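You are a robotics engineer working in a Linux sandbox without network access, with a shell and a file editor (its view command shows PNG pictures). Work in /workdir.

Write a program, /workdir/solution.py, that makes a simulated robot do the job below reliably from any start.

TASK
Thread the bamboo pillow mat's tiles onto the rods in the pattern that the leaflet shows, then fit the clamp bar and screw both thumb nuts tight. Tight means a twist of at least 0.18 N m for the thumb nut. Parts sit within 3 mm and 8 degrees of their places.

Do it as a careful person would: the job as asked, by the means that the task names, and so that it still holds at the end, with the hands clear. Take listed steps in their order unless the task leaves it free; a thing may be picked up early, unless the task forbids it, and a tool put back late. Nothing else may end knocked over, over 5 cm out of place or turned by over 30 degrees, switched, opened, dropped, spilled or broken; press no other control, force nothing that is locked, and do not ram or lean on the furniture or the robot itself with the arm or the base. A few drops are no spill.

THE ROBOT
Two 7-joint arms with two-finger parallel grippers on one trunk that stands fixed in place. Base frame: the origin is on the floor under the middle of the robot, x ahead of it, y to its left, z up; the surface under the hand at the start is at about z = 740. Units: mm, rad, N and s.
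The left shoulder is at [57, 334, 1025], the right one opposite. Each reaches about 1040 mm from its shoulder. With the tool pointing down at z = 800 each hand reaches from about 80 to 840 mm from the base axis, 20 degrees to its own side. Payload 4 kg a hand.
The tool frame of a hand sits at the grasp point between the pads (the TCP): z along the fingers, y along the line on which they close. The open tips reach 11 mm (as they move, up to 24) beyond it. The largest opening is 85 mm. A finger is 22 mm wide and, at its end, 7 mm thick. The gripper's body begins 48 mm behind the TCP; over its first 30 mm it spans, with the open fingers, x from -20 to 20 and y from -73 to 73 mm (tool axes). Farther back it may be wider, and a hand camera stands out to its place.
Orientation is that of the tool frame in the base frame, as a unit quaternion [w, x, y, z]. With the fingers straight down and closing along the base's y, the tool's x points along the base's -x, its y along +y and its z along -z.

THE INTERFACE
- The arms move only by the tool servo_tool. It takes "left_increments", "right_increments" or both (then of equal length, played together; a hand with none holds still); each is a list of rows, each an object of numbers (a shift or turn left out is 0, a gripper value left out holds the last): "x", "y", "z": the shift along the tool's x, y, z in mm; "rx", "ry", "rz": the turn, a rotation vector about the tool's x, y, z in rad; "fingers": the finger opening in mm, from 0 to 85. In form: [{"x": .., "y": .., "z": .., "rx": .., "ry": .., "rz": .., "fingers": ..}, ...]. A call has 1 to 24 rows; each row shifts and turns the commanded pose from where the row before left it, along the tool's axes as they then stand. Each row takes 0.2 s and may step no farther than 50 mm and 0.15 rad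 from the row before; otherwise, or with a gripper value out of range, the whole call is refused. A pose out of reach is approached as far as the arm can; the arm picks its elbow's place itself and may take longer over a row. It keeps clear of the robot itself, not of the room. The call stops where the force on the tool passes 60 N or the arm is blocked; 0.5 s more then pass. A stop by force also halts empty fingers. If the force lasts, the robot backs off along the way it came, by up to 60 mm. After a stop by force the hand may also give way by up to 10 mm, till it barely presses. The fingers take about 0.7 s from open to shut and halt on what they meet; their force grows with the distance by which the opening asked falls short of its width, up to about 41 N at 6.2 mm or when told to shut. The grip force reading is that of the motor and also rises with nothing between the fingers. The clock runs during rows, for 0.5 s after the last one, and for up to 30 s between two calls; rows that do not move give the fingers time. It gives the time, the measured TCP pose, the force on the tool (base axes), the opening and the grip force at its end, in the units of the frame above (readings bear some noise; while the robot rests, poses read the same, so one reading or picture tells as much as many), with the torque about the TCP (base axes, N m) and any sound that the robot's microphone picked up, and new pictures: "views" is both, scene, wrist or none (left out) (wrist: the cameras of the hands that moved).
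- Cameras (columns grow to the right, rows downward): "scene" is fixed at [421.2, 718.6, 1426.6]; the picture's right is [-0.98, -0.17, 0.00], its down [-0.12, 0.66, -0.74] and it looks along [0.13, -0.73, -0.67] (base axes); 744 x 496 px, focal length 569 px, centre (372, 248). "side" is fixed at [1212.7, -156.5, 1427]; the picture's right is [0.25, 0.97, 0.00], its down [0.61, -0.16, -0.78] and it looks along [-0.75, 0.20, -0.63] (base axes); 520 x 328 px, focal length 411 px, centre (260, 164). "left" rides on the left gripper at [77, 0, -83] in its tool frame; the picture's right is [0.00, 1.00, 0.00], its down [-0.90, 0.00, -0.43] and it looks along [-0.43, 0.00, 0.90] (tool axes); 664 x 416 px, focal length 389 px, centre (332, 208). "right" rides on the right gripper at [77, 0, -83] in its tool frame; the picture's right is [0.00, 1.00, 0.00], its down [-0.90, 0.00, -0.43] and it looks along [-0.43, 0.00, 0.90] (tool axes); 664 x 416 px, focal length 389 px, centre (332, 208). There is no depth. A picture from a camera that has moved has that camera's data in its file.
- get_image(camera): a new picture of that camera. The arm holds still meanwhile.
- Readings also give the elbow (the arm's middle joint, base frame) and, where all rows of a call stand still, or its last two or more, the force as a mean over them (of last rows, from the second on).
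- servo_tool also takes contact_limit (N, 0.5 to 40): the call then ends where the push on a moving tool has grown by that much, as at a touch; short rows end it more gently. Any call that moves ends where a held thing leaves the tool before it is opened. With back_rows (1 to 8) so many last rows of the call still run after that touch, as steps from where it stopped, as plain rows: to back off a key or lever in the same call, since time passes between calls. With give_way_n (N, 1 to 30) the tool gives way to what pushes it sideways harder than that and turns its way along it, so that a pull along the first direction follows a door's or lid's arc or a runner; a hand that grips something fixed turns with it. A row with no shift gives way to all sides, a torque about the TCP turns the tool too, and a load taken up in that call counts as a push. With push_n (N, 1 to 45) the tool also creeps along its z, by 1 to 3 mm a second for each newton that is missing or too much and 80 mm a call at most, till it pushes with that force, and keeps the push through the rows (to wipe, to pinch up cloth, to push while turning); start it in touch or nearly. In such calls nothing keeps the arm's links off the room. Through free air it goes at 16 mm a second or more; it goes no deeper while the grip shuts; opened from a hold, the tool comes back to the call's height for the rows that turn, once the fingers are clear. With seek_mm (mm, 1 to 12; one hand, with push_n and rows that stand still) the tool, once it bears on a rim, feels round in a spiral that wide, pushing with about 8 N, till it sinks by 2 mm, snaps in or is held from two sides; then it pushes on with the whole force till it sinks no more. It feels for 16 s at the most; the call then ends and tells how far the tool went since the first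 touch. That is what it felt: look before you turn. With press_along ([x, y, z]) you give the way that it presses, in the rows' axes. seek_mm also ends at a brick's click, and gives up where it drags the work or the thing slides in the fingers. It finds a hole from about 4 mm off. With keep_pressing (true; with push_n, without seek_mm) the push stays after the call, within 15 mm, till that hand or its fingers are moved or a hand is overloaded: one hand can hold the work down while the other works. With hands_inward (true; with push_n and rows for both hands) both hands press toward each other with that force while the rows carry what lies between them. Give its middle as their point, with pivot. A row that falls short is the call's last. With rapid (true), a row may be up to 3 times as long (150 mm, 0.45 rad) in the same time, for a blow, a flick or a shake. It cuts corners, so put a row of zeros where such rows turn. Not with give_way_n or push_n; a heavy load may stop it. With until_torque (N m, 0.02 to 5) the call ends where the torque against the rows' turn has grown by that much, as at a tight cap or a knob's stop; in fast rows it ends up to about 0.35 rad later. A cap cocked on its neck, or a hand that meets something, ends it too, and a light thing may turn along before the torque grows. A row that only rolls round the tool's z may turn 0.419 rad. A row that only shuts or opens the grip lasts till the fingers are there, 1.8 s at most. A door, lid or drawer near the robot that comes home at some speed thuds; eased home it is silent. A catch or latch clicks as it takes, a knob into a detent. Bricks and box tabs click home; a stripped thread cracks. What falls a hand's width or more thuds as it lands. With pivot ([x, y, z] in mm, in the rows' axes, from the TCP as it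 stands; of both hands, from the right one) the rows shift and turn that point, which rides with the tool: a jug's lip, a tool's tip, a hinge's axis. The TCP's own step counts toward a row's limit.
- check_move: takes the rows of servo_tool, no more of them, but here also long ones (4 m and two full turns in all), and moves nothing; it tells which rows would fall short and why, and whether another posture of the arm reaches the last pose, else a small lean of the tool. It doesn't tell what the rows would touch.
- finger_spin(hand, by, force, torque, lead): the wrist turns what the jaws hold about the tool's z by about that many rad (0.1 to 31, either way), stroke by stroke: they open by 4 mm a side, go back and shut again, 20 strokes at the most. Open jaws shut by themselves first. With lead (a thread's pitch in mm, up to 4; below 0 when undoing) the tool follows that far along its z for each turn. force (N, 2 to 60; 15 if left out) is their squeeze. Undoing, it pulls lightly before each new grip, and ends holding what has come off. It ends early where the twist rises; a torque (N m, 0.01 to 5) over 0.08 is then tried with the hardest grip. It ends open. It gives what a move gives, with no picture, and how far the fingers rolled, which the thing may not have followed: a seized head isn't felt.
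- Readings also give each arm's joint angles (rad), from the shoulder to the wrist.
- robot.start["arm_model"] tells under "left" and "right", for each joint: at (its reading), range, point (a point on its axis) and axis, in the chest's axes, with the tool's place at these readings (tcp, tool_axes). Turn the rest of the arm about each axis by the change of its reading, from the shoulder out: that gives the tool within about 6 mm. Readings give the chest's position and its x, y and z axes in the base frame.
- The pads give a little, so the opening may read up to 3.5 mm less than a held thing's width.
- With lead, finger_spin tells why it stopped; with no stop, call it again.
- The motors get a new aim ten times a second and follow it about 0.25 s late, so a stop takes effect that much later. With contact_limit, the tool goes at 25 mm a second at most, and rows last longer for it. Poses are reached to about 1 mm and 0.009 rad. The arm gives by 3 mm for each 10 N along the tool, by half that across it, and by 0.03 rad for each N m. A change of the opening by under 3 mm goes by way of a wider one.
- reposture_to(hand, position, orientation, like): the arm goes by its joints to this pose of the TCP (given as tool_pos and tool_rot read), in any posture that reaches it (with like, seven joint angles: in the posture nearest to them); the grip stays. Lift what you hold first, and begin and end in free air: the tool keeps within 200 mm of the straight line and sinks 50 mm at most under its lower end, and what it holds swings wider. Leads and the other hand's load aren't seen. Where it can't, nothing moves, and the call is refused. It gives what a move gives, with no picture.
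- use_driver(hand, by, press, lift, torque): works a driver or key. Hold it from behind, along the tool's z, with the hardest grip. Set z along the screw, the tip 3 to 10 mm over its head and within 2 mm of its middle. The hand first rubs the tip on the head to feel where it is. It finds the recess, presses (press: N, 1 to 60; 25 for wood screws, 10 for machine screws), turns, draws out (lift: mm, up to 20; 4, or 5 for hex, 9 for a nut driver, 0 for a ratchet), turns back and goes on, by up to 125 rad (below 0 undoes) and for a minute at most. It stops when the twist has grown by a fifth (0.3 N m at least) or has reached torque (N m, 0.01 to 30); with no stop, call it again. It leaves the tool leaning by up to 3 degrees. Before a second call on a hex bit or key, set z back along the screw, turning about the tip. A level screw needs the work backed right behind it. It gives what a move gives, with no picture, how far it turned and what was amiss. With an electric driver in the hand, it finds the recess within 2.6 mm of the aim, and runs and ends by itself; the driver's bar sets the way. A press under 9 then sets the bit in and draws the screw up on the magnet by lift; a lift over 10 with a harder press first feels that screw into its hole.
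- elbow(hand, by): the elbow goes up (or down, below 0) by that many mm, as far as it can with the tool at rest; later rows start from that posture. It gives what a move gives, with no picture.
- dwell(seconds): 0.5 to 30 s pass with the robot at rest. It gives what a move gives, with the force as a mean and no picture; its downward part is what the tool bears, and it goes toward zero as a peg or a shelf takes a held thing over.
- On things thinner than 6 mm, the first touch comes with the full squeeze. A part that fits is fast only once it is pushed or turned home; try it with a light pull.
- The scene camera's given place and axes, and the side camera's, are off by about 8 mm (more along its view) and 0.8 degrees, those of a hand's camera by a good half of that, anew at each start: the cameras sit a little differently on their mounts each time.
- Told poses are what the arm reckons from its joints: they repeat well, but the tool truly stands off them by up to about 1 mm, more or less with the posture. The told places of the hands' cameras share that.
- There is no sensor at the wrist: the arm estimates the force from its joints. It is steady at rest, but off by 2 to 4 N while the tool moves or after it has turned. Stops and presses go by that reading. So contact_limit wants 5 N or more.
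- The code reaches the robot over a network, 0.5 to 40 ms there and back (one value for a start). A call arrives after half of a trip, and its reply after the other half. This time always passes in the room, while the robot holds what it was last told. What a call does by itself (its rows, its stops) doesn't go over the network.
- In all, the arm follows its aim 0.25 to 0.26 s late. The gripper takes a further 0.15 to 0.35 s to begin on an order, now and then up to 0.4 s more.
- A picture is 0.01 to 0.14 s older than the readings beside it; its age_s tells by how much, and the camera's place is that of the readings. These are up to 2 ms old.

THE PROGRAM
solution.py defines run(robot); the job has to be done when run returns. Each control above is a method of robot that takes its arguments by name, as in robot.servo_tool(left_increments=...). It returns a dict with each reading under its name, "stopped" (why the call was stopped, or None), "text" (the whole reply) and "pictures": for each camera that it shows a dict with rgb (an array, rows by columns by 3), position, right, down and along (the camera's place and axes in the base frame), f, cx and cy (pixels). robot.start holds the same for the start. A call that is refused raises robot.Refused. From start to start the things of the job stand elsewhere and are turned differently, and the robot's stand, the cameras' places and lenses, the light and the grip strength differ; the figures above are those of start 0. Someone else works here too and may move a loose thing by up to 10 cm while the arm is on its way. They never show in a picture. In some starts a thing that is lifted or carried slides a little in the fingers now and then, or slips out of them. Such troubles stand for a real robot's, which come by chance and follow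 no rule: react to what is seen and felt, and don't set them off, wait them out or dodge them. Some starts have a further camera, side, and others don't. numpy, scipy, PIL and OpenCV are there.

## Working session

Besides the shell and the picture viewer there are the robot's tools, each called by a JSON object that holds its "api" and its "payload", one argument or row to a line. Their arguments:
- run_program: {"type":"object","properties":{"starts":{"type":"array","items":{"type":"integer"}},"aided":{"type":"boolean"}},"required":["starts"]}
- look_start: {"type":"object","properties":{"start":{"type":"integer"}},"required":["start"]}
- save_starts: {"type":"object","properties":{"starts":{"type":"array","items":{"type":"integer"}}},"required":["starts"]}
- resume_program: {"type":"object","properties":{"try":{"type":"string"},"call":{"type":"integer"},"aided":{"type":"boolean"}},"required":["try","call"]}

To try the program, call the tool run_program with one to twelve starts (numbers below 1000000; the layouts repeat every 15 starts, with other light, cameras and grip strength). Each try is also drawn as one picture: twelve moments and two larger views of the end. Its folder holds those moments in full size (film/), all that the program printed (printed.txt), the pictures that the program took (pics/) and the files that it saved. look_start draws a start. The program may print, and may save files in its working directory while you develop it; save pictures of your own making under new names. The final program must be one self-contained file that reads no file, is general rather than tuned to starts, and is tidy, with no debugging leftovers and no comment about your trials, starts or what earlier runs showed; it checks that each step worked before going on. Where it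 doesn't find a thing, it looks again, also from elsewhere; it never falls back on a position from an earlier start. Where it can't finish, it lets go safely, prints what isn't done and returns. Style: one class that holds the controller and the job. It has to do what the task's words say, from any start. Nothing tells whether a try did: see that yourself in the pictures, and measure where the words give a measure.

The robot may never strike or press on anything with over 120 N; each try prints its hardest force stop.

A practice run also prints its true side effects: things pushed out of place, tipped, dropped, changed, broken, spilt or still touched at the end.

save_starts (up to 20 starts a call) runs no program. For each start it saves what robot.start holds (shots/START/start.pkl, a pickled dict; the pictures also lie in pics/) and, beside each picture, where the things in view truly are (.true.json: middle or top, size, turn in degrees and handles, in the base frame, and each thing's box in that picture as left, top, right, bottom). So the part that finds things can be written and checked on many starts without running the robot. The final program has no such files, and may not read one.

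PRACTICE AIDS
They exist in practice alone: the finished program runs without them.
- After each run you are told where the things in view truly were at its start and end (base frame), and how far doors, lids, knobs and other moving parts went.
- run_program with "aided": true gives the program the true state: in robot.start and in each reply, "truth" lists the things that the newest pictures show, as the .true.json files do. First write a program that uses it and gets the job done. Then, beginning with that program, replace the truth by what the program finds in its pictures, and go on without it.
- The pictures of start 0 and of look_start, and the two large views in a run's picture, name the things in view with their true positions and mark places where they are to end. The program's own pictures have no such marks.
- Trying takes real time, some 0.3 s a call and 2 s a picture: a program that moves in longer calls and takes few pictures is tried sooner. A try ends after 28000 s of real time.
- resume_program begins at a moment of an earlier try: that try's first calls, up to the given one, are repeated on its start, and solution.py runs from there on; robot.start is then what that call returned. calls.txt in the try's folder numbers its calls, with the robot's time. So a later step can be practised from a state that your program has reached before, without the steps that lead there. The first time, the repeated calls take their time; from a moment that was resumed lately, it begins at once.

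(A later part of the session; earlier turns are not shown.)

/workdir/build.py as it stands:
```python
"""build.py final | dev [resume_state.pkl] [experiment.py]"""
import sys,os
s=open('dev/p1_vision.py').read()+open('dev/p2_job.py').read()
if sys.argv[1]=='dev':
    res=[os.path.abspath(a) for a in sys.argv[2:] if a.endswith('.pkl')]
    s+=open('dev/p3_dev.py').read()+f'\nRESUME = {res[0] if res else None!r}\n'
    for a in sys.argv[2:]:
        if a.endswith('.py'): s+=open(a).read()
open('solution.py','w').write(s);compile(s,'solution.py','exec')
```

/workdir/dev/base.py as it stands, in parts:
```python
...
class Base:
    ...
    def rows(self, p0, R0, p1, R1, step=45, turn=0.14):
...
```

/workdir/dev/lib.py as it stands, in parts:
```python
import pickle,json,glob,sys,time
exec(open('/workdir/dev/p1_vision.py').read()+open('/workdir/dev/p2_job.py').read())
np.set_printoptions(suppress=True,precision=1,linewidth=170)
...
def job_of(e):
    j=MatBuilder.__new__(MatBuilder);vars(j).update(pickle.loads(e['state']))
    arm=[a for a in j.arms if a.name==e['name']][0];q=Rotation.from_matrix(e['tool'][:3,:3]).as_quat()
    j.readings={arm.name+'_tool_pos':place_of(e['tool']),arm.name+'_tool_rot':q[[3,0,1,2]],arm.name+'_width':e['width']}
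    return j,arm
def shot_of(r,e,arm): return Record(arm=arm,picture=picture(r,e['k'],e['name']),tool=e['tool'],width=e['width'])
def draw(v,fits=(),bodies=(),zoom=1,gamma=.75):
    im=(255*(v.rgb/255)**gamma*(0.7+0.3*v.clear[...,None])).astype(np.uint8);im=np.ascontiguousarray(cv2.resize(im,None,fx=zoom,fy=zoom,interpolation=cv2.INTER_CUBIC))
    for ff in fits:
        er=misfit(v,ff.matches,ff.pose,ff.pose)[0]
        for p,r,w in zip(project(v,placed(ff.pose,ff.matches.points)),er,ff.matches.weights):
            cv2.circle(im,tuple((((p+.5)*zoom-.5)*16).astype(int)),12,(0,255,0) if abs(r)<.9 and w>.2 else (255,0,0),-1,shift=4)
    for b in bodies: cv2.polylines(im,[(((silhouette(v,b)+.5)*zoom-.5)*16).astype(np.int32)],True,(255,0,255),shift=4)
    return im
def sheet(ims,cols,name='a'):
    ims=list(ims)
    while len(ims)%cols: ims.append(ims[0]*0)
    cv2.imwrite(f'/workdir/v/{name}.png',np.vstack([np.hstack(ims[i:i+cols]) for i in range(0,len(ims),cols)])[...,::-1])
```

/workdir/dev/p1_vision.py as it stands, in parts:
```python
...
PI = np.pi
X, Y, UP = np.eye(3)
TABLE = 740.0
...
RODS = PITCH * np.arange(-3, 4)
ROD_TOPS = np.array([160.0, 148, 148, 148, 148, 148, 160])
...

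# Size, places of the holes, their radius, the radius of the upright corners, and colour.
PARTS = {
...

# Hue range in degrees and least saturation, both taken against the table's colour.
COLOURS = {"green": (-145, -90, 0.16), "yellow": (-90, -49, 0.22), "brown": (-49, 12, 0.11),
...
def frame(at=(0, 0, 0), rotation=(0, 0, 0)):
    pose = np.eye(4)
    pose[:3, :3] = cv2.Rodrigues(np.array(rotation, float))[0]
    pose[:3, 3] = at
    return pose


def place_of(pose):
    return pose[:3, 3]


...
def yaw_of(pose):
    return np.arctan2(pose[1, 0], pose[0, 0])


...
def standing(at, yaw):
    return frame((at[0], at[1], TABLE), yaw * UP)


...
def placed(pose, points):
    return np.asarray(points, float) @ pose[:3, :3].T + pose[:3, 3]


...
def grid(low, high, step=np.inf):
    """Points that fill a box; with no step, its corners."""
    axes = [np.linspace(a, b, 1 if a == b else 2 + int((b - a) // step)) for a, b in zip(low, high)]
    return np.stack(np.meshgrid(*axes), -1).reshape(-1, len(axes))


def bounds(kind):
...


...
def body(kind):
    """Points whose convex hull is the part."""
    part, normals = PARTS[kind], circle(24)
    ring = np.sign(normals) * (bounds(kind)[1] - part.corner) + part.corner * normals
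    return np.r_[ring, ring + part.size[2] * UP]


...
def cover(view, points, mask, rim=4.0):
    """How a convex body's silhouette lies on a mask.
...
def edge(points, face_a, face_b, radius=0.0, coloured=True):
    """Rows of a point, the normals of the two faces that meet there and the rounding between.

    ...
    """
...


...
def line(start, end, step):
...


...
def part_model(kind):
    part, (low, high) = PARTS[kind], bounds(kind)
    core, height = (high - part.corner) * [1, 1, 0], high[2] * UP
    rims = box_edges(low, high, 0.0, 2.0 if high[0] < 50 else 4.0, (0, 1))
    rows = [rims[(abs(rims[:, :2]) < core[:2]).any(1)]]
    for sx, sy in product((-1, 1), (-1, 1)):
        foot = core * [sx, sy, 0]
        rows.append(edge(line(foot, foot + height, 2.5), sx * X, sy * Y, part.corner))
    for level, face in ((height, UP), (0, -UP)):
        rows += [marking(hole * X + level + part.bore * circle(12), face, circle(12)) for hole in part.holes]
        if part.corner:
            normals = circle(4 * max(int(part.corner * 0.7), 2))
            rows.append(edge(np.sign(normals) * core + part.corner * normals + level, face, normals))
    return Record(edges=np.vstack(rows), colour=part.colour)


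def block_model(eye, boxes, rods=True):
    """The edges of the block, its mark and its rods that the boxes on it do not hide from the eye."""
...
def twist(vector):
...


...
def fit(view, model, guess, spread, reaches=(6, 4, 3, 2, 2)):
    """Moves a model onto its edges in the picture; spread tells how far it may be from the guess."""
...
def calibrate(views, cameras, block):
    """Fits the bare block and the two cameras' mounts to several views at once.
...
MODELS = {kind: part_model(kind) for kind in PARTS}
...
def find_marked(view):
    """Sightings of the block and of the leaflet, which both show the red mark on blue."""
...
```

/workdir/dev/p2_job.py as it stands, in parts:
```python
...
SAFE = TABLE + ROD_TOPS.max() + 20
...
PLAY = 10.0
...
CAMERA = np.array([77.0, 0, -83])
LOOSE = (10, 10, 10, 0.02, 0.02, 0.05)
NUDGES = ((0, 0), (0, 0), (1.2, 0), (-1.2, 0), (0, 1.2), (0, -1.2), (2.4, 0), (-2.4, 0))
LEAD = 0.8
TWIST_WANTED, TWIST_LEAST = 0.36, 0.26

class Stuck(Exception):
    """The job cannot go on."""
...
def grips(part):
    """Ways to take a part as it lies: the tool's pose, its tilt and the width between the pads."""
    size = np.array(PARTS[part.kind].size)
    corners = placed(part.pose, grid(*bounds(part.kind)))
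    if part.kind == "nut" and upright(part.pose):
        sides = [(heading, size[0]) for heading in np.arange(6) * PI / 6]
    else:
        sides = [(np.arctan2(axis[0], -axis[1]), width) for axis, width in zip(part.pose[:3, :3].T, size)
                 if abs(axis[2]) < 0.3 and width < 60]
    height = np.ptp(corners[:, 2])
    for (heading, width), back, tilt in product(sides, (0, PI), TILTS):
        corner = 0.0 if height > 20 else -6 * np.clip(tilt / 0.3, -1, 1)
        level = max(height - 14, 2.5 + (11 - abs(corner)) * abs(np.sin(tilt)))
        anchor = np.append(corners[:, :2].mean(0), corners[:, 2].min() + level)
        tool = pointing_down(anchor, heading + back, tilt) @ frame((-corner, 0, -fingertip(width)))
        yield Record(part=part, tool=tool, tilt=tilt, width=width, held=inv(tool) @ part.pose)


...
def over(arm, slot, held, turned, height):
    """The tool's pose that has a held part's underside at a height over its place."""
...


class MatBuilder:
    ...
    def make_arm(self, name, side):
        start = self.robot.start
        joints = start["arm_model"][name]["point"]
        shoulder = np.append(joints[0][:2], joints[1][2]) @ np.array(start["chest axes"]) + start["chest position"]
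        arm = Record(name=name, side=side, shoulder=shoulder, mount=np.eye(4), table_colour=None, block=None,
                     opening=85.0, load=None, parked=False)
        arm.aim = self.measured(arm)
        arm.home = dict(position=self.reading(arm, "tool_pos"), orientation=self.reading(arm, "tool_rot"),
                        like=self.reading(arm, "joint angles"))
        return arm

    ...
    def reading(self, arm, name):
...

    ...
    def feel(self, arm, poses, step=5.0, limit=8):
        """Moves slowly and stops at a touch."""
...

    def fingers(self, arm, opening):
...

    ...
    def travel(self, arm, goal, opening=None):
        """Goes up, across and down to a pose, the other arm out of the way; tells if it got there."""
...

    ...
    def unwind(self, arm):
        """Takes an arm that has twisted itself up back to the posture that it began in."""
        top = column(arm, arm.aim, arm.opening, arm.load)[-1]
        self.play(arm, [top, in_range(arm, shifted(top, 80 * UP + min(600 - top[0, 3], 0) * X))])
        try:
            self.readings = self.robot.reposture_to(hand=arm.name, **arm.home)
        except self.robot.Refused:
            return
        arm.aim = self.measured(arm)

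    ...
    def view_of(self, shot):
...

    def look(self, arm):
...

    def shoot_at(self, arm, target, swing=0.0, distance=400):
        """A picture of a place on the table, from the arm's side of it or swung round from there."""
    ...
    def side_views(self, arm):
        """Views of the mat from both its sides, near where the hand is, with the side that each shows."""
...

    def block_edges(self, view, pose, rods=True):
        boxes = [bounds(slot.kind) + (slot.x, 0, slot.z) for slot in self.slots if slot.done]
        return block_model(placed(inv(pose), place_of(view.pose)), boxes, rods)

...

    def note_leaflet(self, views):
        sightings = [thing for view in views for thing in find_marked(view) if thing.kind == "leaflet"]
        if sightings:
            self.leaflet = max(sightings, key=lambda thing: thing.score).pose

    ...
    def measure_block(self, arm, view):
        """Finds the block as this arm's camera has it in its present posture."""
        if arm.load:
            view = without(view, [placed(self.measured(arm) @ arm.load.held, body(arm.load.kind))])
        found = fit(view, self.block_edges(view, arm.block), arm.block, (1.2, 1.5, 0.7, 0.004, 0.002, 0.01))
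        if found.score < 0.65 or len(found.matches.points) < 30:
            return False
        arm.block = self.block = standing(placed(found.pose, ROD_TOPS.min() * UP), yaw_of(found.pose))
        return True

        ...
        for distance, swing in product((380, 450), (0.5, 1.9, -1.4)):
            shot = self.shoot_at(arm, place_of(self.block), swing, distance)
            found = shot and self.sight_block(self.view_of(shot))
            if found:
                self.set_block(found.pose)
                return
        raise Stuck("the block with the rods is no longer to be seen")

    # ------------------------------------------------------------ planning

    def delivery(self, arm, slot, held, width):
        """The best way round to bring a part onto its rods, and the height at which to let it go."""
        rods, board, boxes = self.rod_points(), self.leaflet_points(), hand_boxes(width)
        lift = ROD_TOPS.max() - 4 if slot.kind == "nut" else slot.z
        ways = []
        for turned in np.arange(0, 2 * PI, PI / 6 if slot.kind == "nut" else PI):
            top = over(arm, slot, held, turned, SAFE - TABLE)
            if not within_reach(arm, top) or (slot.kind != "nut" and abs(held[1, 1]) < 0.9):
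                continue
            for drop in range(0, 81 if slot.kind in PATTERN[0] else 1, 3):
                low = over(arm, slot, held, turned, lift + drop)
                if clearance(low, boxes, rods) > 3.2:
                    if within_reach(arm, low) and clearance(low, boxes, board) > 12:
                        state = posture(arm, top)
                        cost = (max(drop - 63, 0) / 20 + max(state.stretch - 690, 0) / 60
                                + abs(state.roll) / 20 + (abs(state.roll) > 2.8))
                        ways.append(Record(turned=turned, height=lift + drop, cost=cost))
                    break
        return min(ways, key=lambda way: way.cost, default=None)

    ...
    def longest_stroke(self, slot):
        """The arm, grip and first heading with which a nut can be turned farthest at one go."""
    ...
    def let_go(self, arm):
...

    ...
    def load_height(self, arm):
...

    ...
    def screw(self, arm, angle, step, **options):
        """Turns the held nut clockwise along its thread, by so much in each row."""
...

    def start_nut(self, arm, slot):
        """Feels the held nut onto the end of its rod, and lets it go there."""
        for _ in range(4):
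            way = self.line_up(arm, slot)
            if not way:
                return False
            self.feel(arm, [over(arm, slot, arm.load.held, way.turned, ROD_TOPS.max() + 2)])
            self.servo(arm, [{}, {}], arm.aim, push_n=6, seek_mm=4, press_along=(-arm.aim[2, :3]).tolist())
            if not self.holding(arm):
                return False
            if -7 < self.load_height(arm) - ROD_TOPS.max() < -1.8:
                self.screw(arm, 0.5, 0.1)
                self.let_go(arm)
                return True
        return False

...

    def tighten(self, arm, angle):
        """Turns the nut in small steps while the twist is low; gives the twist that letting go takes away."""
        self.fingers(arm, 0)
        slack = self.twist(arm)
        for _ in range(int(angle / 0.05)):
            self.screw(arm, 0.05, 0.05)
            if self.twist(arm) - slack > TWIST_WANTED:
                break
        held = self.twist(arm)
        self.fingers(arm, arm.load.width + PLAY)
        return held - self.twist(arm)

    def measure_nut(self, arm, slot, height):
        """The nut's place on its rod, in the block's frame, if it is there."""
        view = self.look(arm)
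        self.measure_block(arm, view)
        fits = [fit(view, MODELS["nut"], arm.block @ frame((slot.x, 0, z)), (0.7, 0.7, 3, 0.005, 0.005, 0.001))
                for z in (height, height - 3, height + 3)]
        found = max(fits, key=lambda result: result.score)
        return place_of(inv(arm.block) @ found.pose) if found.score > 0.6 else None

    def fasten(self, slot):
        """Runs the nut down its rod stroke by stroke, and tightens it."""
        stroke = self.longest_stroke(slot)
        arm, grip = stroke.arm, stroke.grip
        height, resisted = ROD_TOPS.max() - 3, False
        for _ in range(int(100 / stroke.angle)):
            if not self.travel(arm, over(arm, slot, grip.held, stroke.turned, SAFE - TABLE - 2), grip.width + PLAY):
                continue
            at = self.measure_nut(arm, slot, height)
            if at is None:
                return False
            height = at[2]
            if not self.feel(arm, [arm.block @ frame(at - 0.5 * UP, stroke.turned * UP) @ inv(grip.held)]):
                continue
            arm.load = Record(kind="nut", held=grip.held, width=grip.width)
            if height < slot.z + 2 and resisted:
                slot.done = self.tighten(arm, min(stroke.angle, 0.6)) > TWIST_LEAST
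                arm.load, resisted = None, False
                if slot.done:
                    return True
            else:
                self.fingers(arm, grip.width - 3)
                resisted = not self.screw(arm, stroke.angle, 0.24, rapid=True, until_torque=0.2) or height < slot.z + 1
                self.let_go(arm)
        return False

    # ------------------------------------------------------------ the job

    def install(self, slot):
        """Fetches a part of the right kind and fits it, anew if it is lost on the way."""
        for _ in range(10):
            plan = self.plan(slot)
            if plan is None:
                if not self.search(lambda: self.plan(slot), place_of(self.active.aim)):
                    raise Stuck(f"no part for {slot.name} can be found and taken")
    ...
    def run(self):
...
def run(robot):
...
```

```bash
cd /workdir; cat > /tmp/ed.py <<'E'
def sub(path, *pairs):
    s=open(path).read()
    for a,b in zip(pairs[::2],pairs[1::2]):
        assert s.count(a)==1,(s.count(a),a[:80])
        s=s.replace(a,b)
    open(path,'w').write(s)
def block(path,start,end,new):
    s=open(path).read();assert s.count(start)==1,start
    a=s.index(start);b=s.index(end,a+1)
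    open(path,'w').write(s[:a]+new+s[b:])
P1='/workdir/dev/p1_vision.py';P2='/workdir/dev/p2_job.py';P3='/workdir/dev/p3_dev.py'
E
python3 - <<'E'
exec(open('/tmp/ed.py').read())
block(P1,'# Size, places of the holes','# Hue range','''# Size, places of the holes, their radius, the radius of the upright corners, the height of a
# narrow hub that the part stands on, and colour.
PARTS = {
    "light": Record(size=(49.5, 12.9, 30), holes=(-13, 13), bore=3.1, corner=3.0, hub=0.0, colour="yellow"),
    "dark": Record(size=(49.5, 12.9, 30), holes=(-13, 13), bore=3.1, corner=3.0, hub=0.0, colour="brown"),
    "green": Record(size=(23.5, 12.9, 30), holes=(0,), bore=3.1, corner=3.0, hub=0.0, colour="green"),
    "bar": Record(size=(188, 16, 12), holes=tuple(RODS), bore=3.1, corner=0.0, hub=0.0, colour="blue"),
    "nut": Record(size=(26.2, 26.2, 14), holes=(0,), bore=2.4, corner=13.1, hub=4.0, colour="yellow"),
}

''')
sub(P1,'return np.r_[ring, ring + part.size[2] * UP]','return np.r_[ring + part.hub * UP, ring + part.size[2] * UP]',
'''        rows.append(edge(line(foot, foot + height, 2.5), sx * X, sy * Y, part.corner))
    for level, face in ((height, UP), (0, -UP)):''','''        rows.append(edge(line(foot + part.hub * UP, foot + height, 2.5), sx * X, sy * Y, part.corner))
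    for level, face in ((height, UP), (part.hub * UP, -UP)):''')
sub(P2,'LOOSE = (10, 10, 10, 0.02, 0.02, 0.05)\n','HOME_JOINTS = [-0.2, 0.5, -0.7, 1.45, 0.3, 1.4, 2.5]\n',
'''        arm.home = dict(position=self.reading(arm, "tool_pos"), orientation=self.reading(arm, "tool_rot"),
                        like=self.reading(arm, "joint angles"))
''','',
'''        """Takes an arm that has twisted itself up back to the posture that it began in."""''','''        """Takes an arm that has twisted itself up to a plain posture with the elbow up."""''',
'''self.robot.reposture_to(hand=arm.name, **arm.home)''','''self.robot.reposture_to(hand=arm.name, position=[490, 280 * arm.side, 1060],
                                                    orientation=[0, 0, 1, 0], like=HOME_JOINTS)''',
'level = max(height - 14, 2.5 + (11 - abs(corner)) * abs(np.sin(tilt)))','level = max(height - (14 if height > 20 else 10), 2.5 + (11 - abs(corner)) * abs(np.sin(tilt)))',
)
block(P2,'    def block_edges(self','    def note_leaflet','''    def fit_block(self, view, guess, spread, reaches):
        """The block's pose, true at the height of the rods' tips, if the view bears it out."""
        boxes = [bounds(slot.kind) + (slot.x, 0, slot.z) for slot in self.slots if slot.done]
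        found = fit(view, block_model(placed(inv(guess), place_of(view.pose)), boxes), guess, spread, reaches)
        if found.score < 0.6 or len(found.matches.points) < 30:
            return None
        return standing(placed(found.pose, ROD_TOPS.min() * UP), yaw_of(found.pose))

    def set_block(self, pose):
        self.block = standing(place_of(pose), yaw_of(pose))
        for arm in self.arms:
            arm.block = self.block

    def calibrate_cameras(self, shots):
        """Works out how the cameras sit on their mounts; gives the names of those that saw the block."""
        for arm in self.arms:
            arm.mount = np.eye(4)
        marks = [thing for shot in shots for thing in find_marked(self.view_of(shot)) if thing.kind == "block"]
        if not marks:
            return []
        block = max(marks[-4:], key=lambda thing: thing.score).pose
        for least in (0.5, 0.6):
            cameras = [int(shot.arm is self.arms[1]) for shot in shots]
            block, mounts, scores = calibrate([self.view_of(shot) for shot in shots], cameras, block)
            shots = [shot for shot, score in zip(shots, scores) if score > least]
            if not shots:
                return []
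        self.set_block(block)
        for arm, mount in zip(self.arms, mounts):
            arm.mount = mount
        return [shot.arm.name for shot in shots]

''')
block(P2,'        found = fit(view, self.block_edges(view, arm.block)','    # ------------------------------------------------------------ planning','''        pose = self.fit_block(view, arm.block, (1.2, 1.5, 0.7, 0.004, 0.002, 0.01), (6, 4, 3, 2, 2))
        if pose is not None:
            arm.block = self.block = pose
        return pose is not None

    def find_block(self, arm):
        """Looks for the block from beside its place and, if it is not there, from farther off."""
        if any(self.measure_block(arm, view) for _, view in self.side_views(arm)):
            return
        for distance, swing in product((380, 450), (0.5, 1.9, -1.4)):
            shot = self.shoot_at(arm, place_of(self.block), swing, distance)
            if shot:
                view = self.view_of(shot)
                for guess in [thing.pose for thing in find_marked(view) if thing.kind == "block"] + [self.block]:
                    pose = self.fit_block(view, guess, (10, 10, 0.5, 0.001, 0.001, 0.05), (12, 8, 5, 3, 2, 2))
                    if pose is not None:
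                        self.set_block(pose)
                        return
        raise Stuck("the block with the rods is no longer to be seen")

''')
sub(P2,'''        lift = ROD_TOPS.max() - 4 if slot.kind == "nut" else slot.z''','''        lift = NUT_START if slot.kind == "nut" else slot.z''',
'LEAD = 0.8\n','LEAD, NUT_START = 0.8, 153.0\n',
'if -7 < self.load_height(arm) - ROD_TOPS.max() < -1.8:','if abs(self.load_height(arm) - NUT_START) < 3.5:')
block(P2,'    def tighten(self','    # ------------------------------------------------------------ the job','''    def tighten(self, arm, angle):
        """Turns the nut in small steps while the twist is low; gives the twist that letting go takes away."""
        self.fingers(arm, 0)
        slack = self.twist(arm)
        for _ in range(int(angle / 0.05)):
            self.screw(arm, 0.05, 0.05)
            if self.twist(arm) - slack > TWIST_WANTED:
                break
        held = self.twist(arm)
        self.fingers(arm, arm.load.width + PLAY)
        freed, arm.load = self.twist(arm), None
        return held - freed

    def measure_nut(self, arm, slot):
        """The nut's place on its rod, in the block's frame, if it is there."""
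        view = self.look(arm)
        self.measure_block(arm, view)
        fits = [fit(view, MODELS["nut"], arm.block @ frame((slot.x, 0, z)), (0.7, 0.7, 3, 0.005, 0.005, 0.001))
                for z in np.linspace(slot.z, NUT_START, 3)]
        found = max(fits, key=lambda result: result.score)
        return place_of(inv(arm.block) @ found.pose) if found.score > 0.55 else None

    def reach_nut(self, slot, stroke):
        """Brings the open fingers round the nut on its rod; gives how far it still is above the bar."""
        arm, grip = stroke.arm, stroke.grip
        for lift in (0, 15, 30):
            top = over(arm, slot, grip.held, stroke.turned, SAFE - TABLE - 2 + lift)
            at = self.measure_nut(arm, slot) if self.travel(arm, top, grip.width + PLAY) else None
            if at is not None and self.feel(arm, [arm.block @ frame(at, stroke.turned * UP) @ inv(grip.held)]):
                arm.load = Record(kind="nut", held=grip.held, width=grip.width)
                return at[2] - slot.z
        return None

    def fasten(self, slot):
        """Runs the nut down its rod stroke by stroke in a light grip, and tightens it in a hard one."""
        stroke = self.longest_stroke(slot)
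        arm, gap = stroke.arm, NUT_START - slot.z
        for _ in range(6):
            for _ in range(int(np.ceil(2 * PI * max(gap, 0.4) / LEAD / stroke.angle))):
                if self.reach_nut(slot, stroke) is None:
                    return False
                self.fingers(arm, arm.load.width - 3)
                self.screw(arm, stroke.angle, 0.24, rapid=True)
                self.let_go(arm)
            gap = self.reach_nut(slot, stroke)
            if gap is None:
                return False
            if gap < 2 and self.tighten(arm, min(stroke.angle, 1.0)) > TWIST_LEAST:
                slot.done = True
                return True
            arm.load = None
        raise Stuck(f"{slot.name} does not get tight")

''')
sub(P3,'''    def measure_nut(self, arm, slot, height):
        at = super().measure_nut(arm, slot, height)''','''    def measure_nut(self, arm, slot):
        at = super().measure_nut(arm, slot)''')
E
grep -n "arm.load = None\|self.let_go" dev/p2_job.py | head -20
cat > dev/e5.py <<'E'


LIMIT = 1500


def experiment(job):
    job.slots = job.slots[:17]
    job.run()
E
python3 build.py dev dev/e5.py
```

```text
192:            arm.load = None
589:        arm.load = None
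601:            self.let_go(arm)
659:                    self.let_go(arm)
696:                self.let_go(arm)
748:                self.let_go(arm)
755:            arm.load = None
```

```bash
cd /workdir; sed -i 's/LIMIT = 1500/LIMIT = 2600/' dev/e5.py; python3 build.py dev dev/e5.py
```

```text
(no output)
```

{"api": "run_program", "payload": {
  "starts": [6,11,114,102,107,104]
}}

```text
start 6: the program ran to its end; ended at 971 s after 457 calls; force stops 0; side effects: none; picture: runs/013_start6/film.png
truly, at the start (base frame, mm): threading block middle [726.0, 104.0, 820.0], turned 163.0 degrees; bamboo tile middle [584.0, -177.0, 755.0], turned -137.0 degrees; bamboo tile middle [596.0, 3.0, 755.0], turned 10.0 degrees; bamboo tile middle [832.0, 297.0, 755.0], turned 34.0 degrees; half tile middle [608.0, -93.0, 755.0], turned -67.0 degrees; bamboo tile middle [680.0, 229.0, 755.0], turned 142.0 degrees; bamboo tile middle [761.0, 251.0, 755.0], turned -171.0 degrees; bamboo tile middle [702.0, -140.0, 755.0], turned -7.0 degrees; half tile middle [563.0, 388.0, 755.0], turned 25.0 degrees; bamboo tile middle [460.0, 309.0, 755.0], turned 99.0 degrees; bamboo tile middle [795.0, -74.0, 755.0], turned 90.0 degrees; bamboo tile middle [706.0, -2.0, 755.0], turned 175.0 degrees; half tile middle [498.0, -103.0, 755.0], turned -8.0 degrees; bamboo tile middle [531.0, -46.0, 755.0], turned -3.0 degrees; bamboo tile middle [722.0, -82.0, 755.0], turned -71.0 degrees; bamboo tile middle [497.0, 222.0, 755.0], turned -158.0 degrees
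truly, at the end (base frame, mm): threading block middle [726.0, 104.0, 820.0], turned 163.0 degrees; bamboo tile middle [789.0, 85.0, 831.0], turned 162.0 degrees; bamboo tile middle [713.0, 109.0, 801.0], turned -17.0 degrees; bamboo tile middle [788.0, 85.0, 771.0], turned -18.0 degrees; half tile middle [801.0, 81.0, 801.0], turned -16.0 degrees; bamboo tile middle [764.0, 93.0, 801.0], turned 164.0 degrees; bamboo tile middle [739.0, 100.0, 771.0], turned 164.0 degrees; bamboo tile middle [690.0, 116.0, 831.0], turned -17.0 degrees; half tile middle [651.0, 128.0, 771.0], turned -18.0 degrees; bamboo tile middle [690.0, 115.0, 771.0], turned 165.0 degrees; bamboo tile middle [795.0, -74.0, 755.0], turned 90.0 degrees; bamboo tile middle [764.0, 93.0, 861.0], turned -18.0 degrees; half tile middle [801.0, 82.0, 861.0], turned -18.0 degrees; bamboo tile middle [664.0, 123.0, 801.0], turned -19.0 degrees; bamboo tile middle [722.0, -82.0, 755.0], turned -71.0 degrees; bamboo tile middle [739.0, 100.0, 831.0], turned 162.0 degrees
Stopped: no part for tile 3 of row 4 can be found and taken.
Not done: tile 3 of row 4, tile 4 of row 4, the clamp bar.

start 11: the program ran to its end; ended at 1070 s after 593 calls; force stops 0; side effects: none; picture: runs/013_start11/film.png
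truly, at the start (base frame, mm): threading block middle [403.0, 28.0, 820.0], turned -159.0 degrees; bamboo tile middle [674.0, 81.0, 755.0], turned 5.0 degrees; bamboo tile middle [445.0, -245.0, 755.0], turned 42.0 degrees; bamboo tile middle [604.0, 263.0, 755.0], turned 49.0 degrees; half tile middle [578.0, -7.0, 755.0], turned -128.0 degrees; bamboo tile middle [408.0, 203.0, 755.0], turned 122.0 degrees; bamboo tile middle [448.0, 382.0, 755.0], turned -88.0 degrees; bamboo tile middle [619.0, -219.0, 755.0], turned -139.0 degrees; half tile middle [385.0, 361.0, 755.0], turned 145.0 degrees; bamboo tile middle [727.0, 409.0, 755.0], turned -79.0 degrees; bamboo tile middle [779.0, -125.0, 755.0], turned 115.0 degrees; bamboo tile middle [801.0, -201.0, 755.0], turned 103.0 degrees; half tile middle [569.0, -56.0, 755.0], turned -179.0 degrees; bamboo tile middle [412.0, 146.0, 755.0], turned 156.0 degrees; bamboo tile middle [597.0, 44.0, 755.0], turned -145.0 degrees; bamboo tile middle [704.0, -68.0, 755.0], turned -172.0 degrees
truly, at the end (base frame, mm): threading block middle [403.0, 28.0, 820.0], turned -159.0 degrees; bamboo tile middle [464.0, 50.0, 771.0], turned 20.0 degrees; bamboo tile middle [390.0, 22.0, 801.0], turned 21.0 degrees; bamboo tile middle [365.0, 14.0, 831.0], turned 20.0 degrees; half tile middle [476.0, 56.0, 801.0], turned 21.0 degrees; bamboo tile middle [415.0, 33.0, 771.0], turned -160.0 degrees; bamboo tile middle [439.0, 41.0, 801.0], turned 20.0 degrees; bamboo tile middle [342.0, 5.0, 801.0], turned -159.0 degrees; half tile middle [329.0, 1.0, 771.0], turned -159.0 degrees; bamboo tile middle [439.0, 41.0, 861.0], turned 21.0 degrees; bamboo tile middle [341.0, 4.0, 861.0], turned 21.0 degrees; bamboo tile middle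 [390.0, 23.0, 861.0], turned 20.0 degrees; half tile middle [329.0, 0.0, 831.0], turned -159.0 degrees; bamboo tile middle [366.0, 14.0, 771.0], turned -159.0 degrees; bamboo tile middle [463.0, 50.0, 831.0], turned -160.0 degrees; bamboo tile middle [414.0, 31.0, 831.0], turned -159.0 degrees
The mat is built and both nuts are tight.

start 114: the program ran to its end; ended at 543 s after 274 calls; force stops 0; side effects: none; picture: runs/013_start114/film.png
truly, at the start (base frame, mm): threading block middle [643.0, 7.0, 820.0], turned -93.0 degrees; bamboo tile middle [505.0, 37.0, 755.0], turned 163.0 degrees; bamboo tile middle [824.0, -174.0, 755.0], turned -109.0 degrees; bamboo tile middle [528.0, 195.0, 755.0], turned -164.0 degrees; half tile middle [569.0, -117.0, 755.0], turned 85.0 degrees; bamboo tile middle [930.0, 287.0, 755.0], turned 117.0 degrees; bamboo tile middle [633.0, 242.0, 755.0], turned 150.0 degrees; bamboo tile middle [674.0, -182.0, 755.0], turned 177.0 degrees; half tile middle [430.0, 13.0, 755.0], turned 18.0 degrees; bamboo tile middle [643.0, 333.0, 755.0], turned -31.0 degrees; bamboo tile middle [423.0, -149.0, 755.0], turned 55.0 degrees; bamboo tile middle [832.0, -70.0, 755.0], turned 142.0 degrees; half tile middle [689.0, -355.0, 755.0], turned 27.0 degrees; bamboo tile middle [796.0, 60.0, 755.0], turned -141.0 degrees; bamboo tile middle [502.0, -41.0, 755.0], turned 166.0 degrees; bamboo tile middle [791.0, 187.0, 755.0], turned -106.0 degrees
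truly, at the end (base frame, mm): threading block middle [643.0, 7.0, 820.0], turned -93.0 degrees; bamboo tile middle [505.0, 37.0, 755.0], turned 163.0 degrees; bamboo tile middle [824.0, -174.0, 755.0], turned -109.0 degrees; bamboo tile middle [528.0, 195.0, 755.0], turned -164.0 degrees; half tile middle [569.0, -117.0, 755.0], turned 85.0 degrees; bamboo tile middle [930.0, 287.0, 755.0], turned 117.0 degrees; bamboo tile middle [633.0, 242.0, 755.0], turned 150.0 degrees; bamboo tile middle [674.0, -182.0, 755.0], turned 177.0 degrees; half tile middle [430.0, 13.0, 755.0], turned 18.0 degrees; bamboo tile middle [643.0, 333.0, 755.0], turned -31.0 degrees; bamboo tile middle [423.0, -149.0, 755.0], turned 55.0 degrees; bamboo tile middle [832.0, -70.0, 755.0], turned 142.0 degrees; half tile middle [640.0, -70.0, 771.0], turned 87.0 degrees; bamboo tile middle [796.0, 60.0, 755.0], turned -141.0 degrees; bamboo tile middle [502.0, -41.0, 755.0], turned 166.0 degrees; bamboo tile middle [791.0, 187.0, 755.0], turned -106.0 degrees
Stopped: the part for tile 4 of row 1 is lost.
Not done: tile 4 of row 1, tile 1 of row 1, tile 2 of row 1, tile 3 of row 1, tile 1 of row 2, tile 2 of row 2, tile 3 of row 2, tile 4 of row 2, tile 4 of row 3, tile 1 of row 3, tile 2 of row 3, tile 3 of row 3, tile 1 of row 4, tile 2 of row 4, tile 3 of row 4, tile 4 of row 4, the clamp bar.

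start 102: the program ran to its end; ended at 515 s after 265 calls; force stops 0; side effects: none; picture: runs/013_start102/film.png
truly, at the start (base frame, mm): threading block middle [681.0, 36.0, 820.0], turned -91.0 degrees; bamboo tile middle [876.0, -144.0, 755.0], turned -160.0 degrees; bamboo tile middle [503.0, -261.0, 755.0], turned 134.0 degrees; bamboo tile middle [661.0, 369.0, 755.0], turned 150.0 degrees; half tile middle [555.0, -150.0, 755.0], turned -165.0 degrees; bamboo tile middle [562.0, 67.0, 755.0], turned 73.0 degrees; bamboo tile middle [762.0, 327.0, 755.0], turned -65.0 degrees; bamboo tile middle [604.0, -200.0, 755.0], turned 47.0 degrees; half tile middle [761.0, 228.0, 755.0], turned -168.0 degrees; bamboo tile middle [498.0, 106.0, 755.0], turned -5.0 degrees; bamboo tile middle [581.0, -24.0, 755.0], turned -171.0 degrees; bamboo tile middle [876.0, 60.0, 755.0], turned -18.0 degrees; half tile middle [751.0, -103.0, 755.0], turned -11.0 degrees; bamboo tile middle [557.0, 226.0, 755.0], turned 164.0 degrees; bamboo tile middle [570.0, -89.0, 755.0], turned -110.0 degrees; bamboo tile middle [447.0, 295.0, 755.0], turned -18.0 degrees
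truly, at the end (base frame, mm): threading block middle [681.0, 36.0, 820.0], turned -91.0 degrees; bamboo tile middle [876.0, -144.0, 755.0], turned -160.0 degrees; bamboo tile middle [503.0, -261.0, 755.0], turned 134.0 degrees; bamboo tile middle [661.0, 369.0, 755.0], turned 150.0 degrees; half tile middle [680.0, -42.0, 771.0], turned -93.0 degrees; bamboo tile middle [562.0, 67.0, 755.0], turned 73.0 degrees; bamboo tile middle [762.0, 327.0, 755.0], turned -65.0 degrees; bamboo tile middle [604.0, -200.0, 755.0], turned 47.0 degrees; half tile middle [761.0, 228.0, 755.0], turned -168.0 degrees; bamboo tile middle [498.0, 106.0, 755.0], turned -5.0 degrees; bamboo tile middle [581.0, -24.0, 755.0], turned -171.0 degrees; bamboo tile middle [876.0, 60.0, 755.0], turned -18.0 degrees; half tile middle [751.0, -103.0, 755.0], turned -11.0 degrees; bamboo tile middle [557.0, 226.0, 755.0], turned 164.0 degrees; bamboo tile middle [570.0, -89.0, 755.0], turned -110.0 degrees; bamboo tile middle [447.0, 295.0, 755.0], turned -18.0 degrees
Stopped: the part for tile 4 of row 1 is lost.
Not done: tile 4 of row 1, tile 1 of row 1, tile 2 of row 1, tile 3 of row 1, tile 1 of row 2, tile 2 of row 2, tile 3 of row 2, tile 4 of row 2, tile 4 of row 3, tile 1 of row 3, tile 2 of row 3, tile 3 of row 3, tile 1 of row 4, tile 2 of row 4, tile 3 of row 4, tile 4 of row 4, the clamp bar.

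start 107: the program ran to its end; ended at 295 s after 192 calls; force stops 0; side effects: bm tile23 is still touched; picture: runs/013_start107/film.png
truly, at the start (base frame, mm): threading block middle [513.0, -65.0, 820.0], turned -5.0 degrees; bamboo tile middle [640.0, -375.0, 755.0], turned -46.0 degrees; bamboo tile middle [694.0, -275.0, 755.0], turned 132.0 degrees; bamboo tile middle [802.0, 223.0, 755.0], turned 166.0 degrees; half tile middle [639.0, -225.0, 755.0], turned 67.0 degrees; bamboo tile middle [751.0, 0.0, 755.0], turned -68.0 degrees; bamboo tile middle [644.0, 204.0, 755.0], turned -78.0 degrees; bamboo tile middle [679.0, -179.0, 755.0], turned 92.0 degrees; half tile middle [561.0, 196.0, 755.0], turned 26.0 degrees; bamboo tile middle [776.0, 104.0, 755.0], turned 173.0 degrees; bamboo tile middle [468.0, -414.0, 755.0], turned 54.0 degrees; bamboo tile middle [638.0, -310.0, 755.0], turned -83.0 degrees; half tile middle [615.0, -179.0, 755.0], turned 136.0 degrees; bamboo tile middle [449.0, 69.0, 755.0], turned 88.0 degrees; bamboo tile middle [456.0, -276.0, 755.0], turned 14.0 degrees; bamboo tile middle [880.0, 221.0, 755.0], turned 12.0 degrees
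truly, at the end (base frame, mm): threading block middle [513.0, -65.0, 820.0], turned -5.0 degrees; bamboo tile middle [640.0, -375.0, 755.0], turned -46.0 degrees; bamboo tile middle [694.0, -275.0, 755.0], turned 132.0 degrees; bamboo tile middle [802.0, 223.0, 755.0], turned 166.0 degrees; half tile middle [480.0, -166.0, 755.0], turned 90.0 degrees; bamboo tile middle [751.0, 0.0, 755.0], turned -68.0 degrees; bamboo tile middle [644.0, 204.0, 755.0], turned -78.0 degrees; bamboo tile middle [679.0, -179.0, 755.0], turned 92.0 degrees; half tile middle [561.0, 196.0, 755.0], turned 26.0 degrees; bamboo tile middle [776.0, 104.0, 755.0], turned 173.0 degrees; bamboo tile middle [468.0, -414.0, 755.0], turned 54.0 degrees; bamboo tile middle [638.0, -310.0, 755.0], turned -83.0 degrees; half tile middle [409.0, -539.0, 1015.0], turned 128.0 degrees; bamboo tile middle [449.0, 69.0, 755.0], turned 88.0 degrees; bamboo tile middle [456.0, -276.0, 755.0], turned 14.0 degrees; bamboo tile middle [880.0, 221.0, 755.0], turned 12.0 degrees
Stopped: there is no place to put down the part in the hand.
Not done: tile 4 of row 1, tile 1 of row 1, tile 2 of row 1, tile 3 of row 1, tile 1 of row 2, tile 2 of row 2, tile 3 of row 2, tile 4 of row 2, tile 4 of row 3, tile 1 of row 3, tile 2 of row 3, tile 3 of row 3, tile 1 of row 4, tile 2 of row 4, tile 3 of row 4, tile 4 of row 4, the clamp bar.

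start 104: the program ran to its end; ended at 644 s after 288 calls; force stops 0; side effects: none; picture: runs/013_start104/film.png
truly, at the start (base frame, mm): threading block middle [648.0, -240.0, 820.0], turned -88.0 degrees; bamboo tile middle [747.0, -467.0, 755.0], turned -72.0 degrees; bamboo tile middle [523.0, -217.0, 755.0], turned 126.0 degrees; bamboo tile middle [616.0, -41.0, 755.0], turned 38.0 degrees; half tile middle [696.0, -87.0, 755.0], turned 74.0 degrees; bamboo tile middle [628.0, -93.0, 755.0], turned -168.0 degrees; bamboo tile middle [670.0, -27.0, 755.0], turned 89.0 degrees; bamboo tile middle [872.0, -363.0, 755.0], turned -20.0 degrees; half tile middle [601.0, 115.0, 755.0], turned 137.0 degrees; bamboo tile middle [436.0, 125.0, 755.0], turned 35.0 degrees; bamboo tile middle [528.0, -424.0, 755.0], turned -16.0 degrees; bamboo tile middle [817.0, -58.0, 755.0], turned 71.0 degrees; half tile middle [587.0, -488.0, 755.0], turned 68.0 degrees; bamboo tile middle [541.0, 63.0, 755.0], turned 13.0 degrees; bamboo tile middle [802.0, -267.0, 755.0], turned 53.0 degrees; bamboo tile middle [783.0, 145.0, 755.0], turned 115.0 degrees
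truly, at the end (base frame, mm): threading block middle [648.0, -240.0, 820.0], turned -88.0 degrees; bamboo tile middle [650.0, -305.0, 801.0], turned 93.0 degrees; bamboo tile middle [648.0, -254.0, 801.0], turned -90.0 degrees; bamboo tile middle [647.0, -176.0, 771.0], turned 92.0 degrees; half tile middle [651.0, -318.0, 771.0], turned 94.0 degrees; bamboo tile middle [648.0, -226.0, 831.0], turned 91.0 degrees; bamboo tile middle [647.0, -201.0, 801.0], turned 91.0 degrees; bamboo tile middle [648.0, -201.0, 861.0], turned 92.0 degrees; half tile middle [650.0, -319.0, 831.0], turned -88.0 degrees; bamboo tile middle [646.0, -176.0, 831.0], turned 92.0 degrees; bamboo tile middle [648.0, -227.0, 771.0], turned 92.0 degrees; bamboo tile middle [649.0, -253.0, 861.0], turned -88.0 degrees; half tile middle [647.0, -162.0, 801.0], turned 94.0 degrees; bamboo tile middle [650.0, -279.0, 771.0], turned 92.0 degrees; bamboo tile middle [650.0, -279.0, 831.0], turned 92.0 degrees; bamboo tile middle [651.0, -305.0, 861.0], turned 92.0 degrees
The mat is built and both nuts are tight.
```

```bash
cd /workdir; for s in 114 102; do echo "--- $s"; cut -c1-230 runs/013_start$s/log.txt | grep -v "^\[[0-9]*\] parts" | head -32; done
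```

```text
--- 114
[14] calib 6 llrr [ -1.2   0.2 -11.1][-7.2  0.2  3.3] [ 1.   1.3 -1.2][ 4.2  2.  -4.7]
[32] calib 14 llrrrrrrllll [ -3.5  -1.6 -10.8][-6.4 -3.5  1.8] [-1.9  2.7 -1.9][ 6.1 -0.4 -6.5]
[32] calib 14 llrrrrrrllll [ -3.5  -1.6 -10.8][-6.4 -3.5  1.8] [-1.9  2.7 -1.9][ 6.1 -0.4 -6.5]
[32] block <643.7 6.4 740.0 y-92.9> leaflet <876.7 30.4 740.0 y1.4>
[32]   search f [643.7   6.4 740. ] -> True 
[32] == install green:tile 4 of row 1 t 47.8 real 70
[32]   plan -> {part={kind=green pose=<688.8 -355.7 739.3 y27.8> score=1.85 misses=0} tool=<688.8 -355.7 779.3 y27.8> tilt=0 width=12.90 arm=R spot=None cost=0.32} 
[41]   load True score 0.74 0.74 moved [-0.7 -0.1 -0.1] [-3. -7. -1.] y 0.1 w 12.9
[41]   block True 0.77 247 moved [ 0.4 -0.1  0. ] <643.5 6.1 740.0 y-92.7>
[52]   seated R green:tile 4 of row 1 -> False 
[271]   search f [694.1 -86.6 944.2] -> False cpu 8
[274] END ['tile 4 of row 1', 'tile 1 of row 1', 'tile 2 of row 1', 'tile 3 of row 1', 'tile 1 of row 2', 'tile 2 of row 2', 'tile 3 of row 2', 'tile 4 of row 2', 'tile 4 of row 3', 'tile 1 of row 3', 'tile 2 of row 3', 'tile 3 of
--- 102
[14] calib 6 llrr [ 0.8  1.3 -1.6][-12.5   3.4   3.1] [-0.3 -0.2  0.1][ 2.4  3.  -4.5]
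[32] calib 14 llrrrrrrllll [1.5 2.  0.3][-13.3   0.5  -1.1] [ 1.7  3.1 -0.1][ 3.4  0.4 -8.4]
[32] calib 14 llrrrrrrllll [1.5 2.  0.3][-13.3   0.5  -1.1] [ 1.7  3.1 -0.1][ 3.4  0.4 -8.4]
[32] block <681.3 35.3 740.0 y-91.1> leaflet <924.1 65.9 740.0 y0.5>
[32]   search f [681.3  35.3 740. ] -> True 
[32] == install green:tile 4 of row 1 t 48.7 real 70
[32]   plan -> {part={kind=green pose=<554.0 -151.0 739.3 y15.5> score=1.80 misses=0} tool=<549.4 -152.3 778.9 y15.5> tilt=0.20 width=12.90 arm=R spot=None cost=0.88} 
[41]   load True score 0.81 0.81 moved [-0.6 -0.3  0.5] [  2. -10.   2.] y 0.3 w 12.7
[41]   block True 0.89 289 moved [0.8 0.2 0. ] <681.5 34.4 740.0 y-91.2>
[52]   seated R green:tile 4 of row 1 -> False 
[262]   search f [709.2 -65.  945.3] -> False cpu 8
[265] END ['tile 4 of row 1', 'tile 1 of row 1', 'tile 2 of row 1', 'tile 3 of row 1', 'tile 1 of row 2', 'tile 2 of row 2', 'tile 3 of row 2', 'tile 4 of row 2', 'tile 4 of row 3', 'tile 1 of row 3', 'tile 2 of row 3', 'tile 3 of
```

```bash
cd /workdir; cat > /tmp/t2.py <<'E'
exec(open('/workdir/dev/lib.py').read())
ims=[]
for R in ('013_start114','013_start102'):
  for e in [e for e in shots(R) if e['tag']=='side_views']:
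    j,a=job_of(e);v=j.view_of(shot_of(R,e,a));slot=j.slots[0]
    low,high=bounds(slot.kind);B=[]
    for side in (1,-1):
        face = grid((low[0] + 3, side * high[1], 2), (high[0] - 3, side * high[1], high[2] - 2))
        B.append(placed(a.block @ frame((slot.x, 0, slot.z)), face));print(e['n'],side,np.round(cover(v,B[-1],v.masks['green']),2),end=' ')
    print(placed(inv(a.block),place_of(v.pose)))
    ims.append(cv2.resize(draw(v,[],B),None,fx=.7,fy=.7,interpolation=cv2.INTER_AREA))
sheet(ims,4)
E
python3 /tmp/t2.py; for s in 107; do echo "--- $s"; cut -c1-330 runs/013_start$s/log.txt | grep -v "^\[[0-9]*\] parts" | awk 'NR<30' ; done
```

```text
46 1 [1.  0.9 0.6] 46 -1 [1.  0.5 0.5] [   2.9 -122.   289.2]
48 1 [1.  0.9 0.6] 48 -1 [1.  0.  0.3] [  1.9 -81.1 289.5]
50 1 [1.  0.6 0.4] 50 -1 [1.  0.9 0.5] [ 26.9  59.3 288.7]
52 1 [1.  0.4 0.4] 52 -1 [1.  0.8 0.5] [ 13.8  53.1 289.1]
46 1 [1.  0.9 0.5] 46 -1 [1.  0.3 0.3] [  25.1 -118.6  302.1]
48 1 [1.  0.9 0.6] 48 -1 [1.  0.1 0.4] [ 24.6 -78.4 301.8]
50 1 [1.  0.6 0.4] 50 -1 [1.  0.7 0.5] [ 52.5  34.5 303.1]
52 1 [1.  0.6 0.4] 52 -1 [1.  0.7 0.5] [ 42.3  31.3 302.5]
--- 107
[14] calib 6 lrr [-0.9 -1.3  3.3][-1.1  0.7 -1.9] [  1.6   1.4 -12.8][14.9 -4.2 -9.4]
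[32] calib 14 lrrrrrrllll [0.3 1.9 4.9][-1.6 -2.7 -5.2] [ 0.7  0.9 -7.7][ 5.5  3.7 -4.6]
[32] calib 14 lrrrrrrllll [0.3 1.9 4.9][-1.6 -2.7 -5.2] [ 0.7  0.9 -7.7][ 5.5  3.7 -4.6]
[32] block <512.7 -64.9 740.0 y-4.8> leaflet <867.5 -127.7 740.0 y-0.5>
[38]   search f [512.7 -64.9 740. ] -> True 
[38] == install green:tile 4 of row 1 t 69.8 real 88
[38]   plan -> {part={kind=green pose=<639.3 -226.7 739.1 y65.1> score=1.85 misses=0} tool=<639.3 -226.7 779.2 y65.1> tilt=0 width=12.90 arm=R spot=None cost=0.07} 
[45]   load True score 0.71 0.71 moved [-0.4 -0.4 -0.7] [-3. 10.  1.] y 0.4 w 12.9
[45]   block False 0.59 228 moved [0. 0. 0.] <512.7 -64.9 740.0 y-4.8>
[47]   block True 0.88 319 moved [0. 0. 0.] <512.7 -64.9 740.0 y-4.8>
[47]   find_block R -> None 
[49]   load True score 0.67 0.67 moved [ 0.1 -0.1  0. ] [-3. -5.  0.] y 0.5 w 12.9
[49]   block True 0.6 225 moved [0.8 0.1 0. ] <513.6 -64.9 740.0 y-5.2>
[50]    STOPPED row 10 (right hand): the force on the tool changed by as much as was asked
[50]    touch <591.1 -71.9 940.7 y-5.3> goal <591.4 -71.9 935.6 y-5.3> F [-1.5, -0.1, 1.7] w 12.9
[52]   load True score 0.73 0.73 moved [ 0.1 -0.4  0.1] [-1.  1.  1.] y 0.8 w 12.9
[52]   block True 0.71 225 moved [-0.1  0.2  0. ] <513.5 -64.7 740.0 y-5.5>
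[53]    STOPPED row 9 (right hand): the force on the tool changed by as much as was asked
[53]    touch <591.5 -71.9 941.3 y-5.3> goal <591.2 -71.8 935.5 y-5.6> F [-1.3, -1.9, 2.1] w 12.9
[55]   load True score 0.72 0.72 moved [-0.5  0.2 -0.2] [-0.  0.  1.] y 0.7 w 12.9
[55]   block True 0.65 223 moved [-0.2  0.   0. ] <513.4 -64.6 740.0 y-5.6>
[56]    STOPPED row 10 (right hand): the force on the tool changed by as much as was asked
[56]    touch <592.1 -72.6 941.1 y-5.8> goal <592.7 -72.2 935.7 y-5.7> F [-0.1, -0.1, 0.9] w 12.9
[58]   load True score 0.64 0.66 moved [-4.9  0.2 -8.6] [  0. 449.   5.] y 0.5 w 12.9
[58]   block False 0.55 282 moved [-0.  0.  0.] <513.4 -64.6 740.0 y-5.6>
[60]   block True 0.88 313 moved [-0.3 -0.4  0. ] <513.0 -65.0 740.0 y-4.9>
[60]   find_block R -> None 
[62]   load True score 0.67 0.68 moved [ 0.1  0.2 -0.6] [-0.  6.  1.] y 0.3 w 12.9
[62]   block True 0.6 165 moved [ 0.5 -0.3  0. ] <513.5 -65.3 740.0 y-4.6>
```

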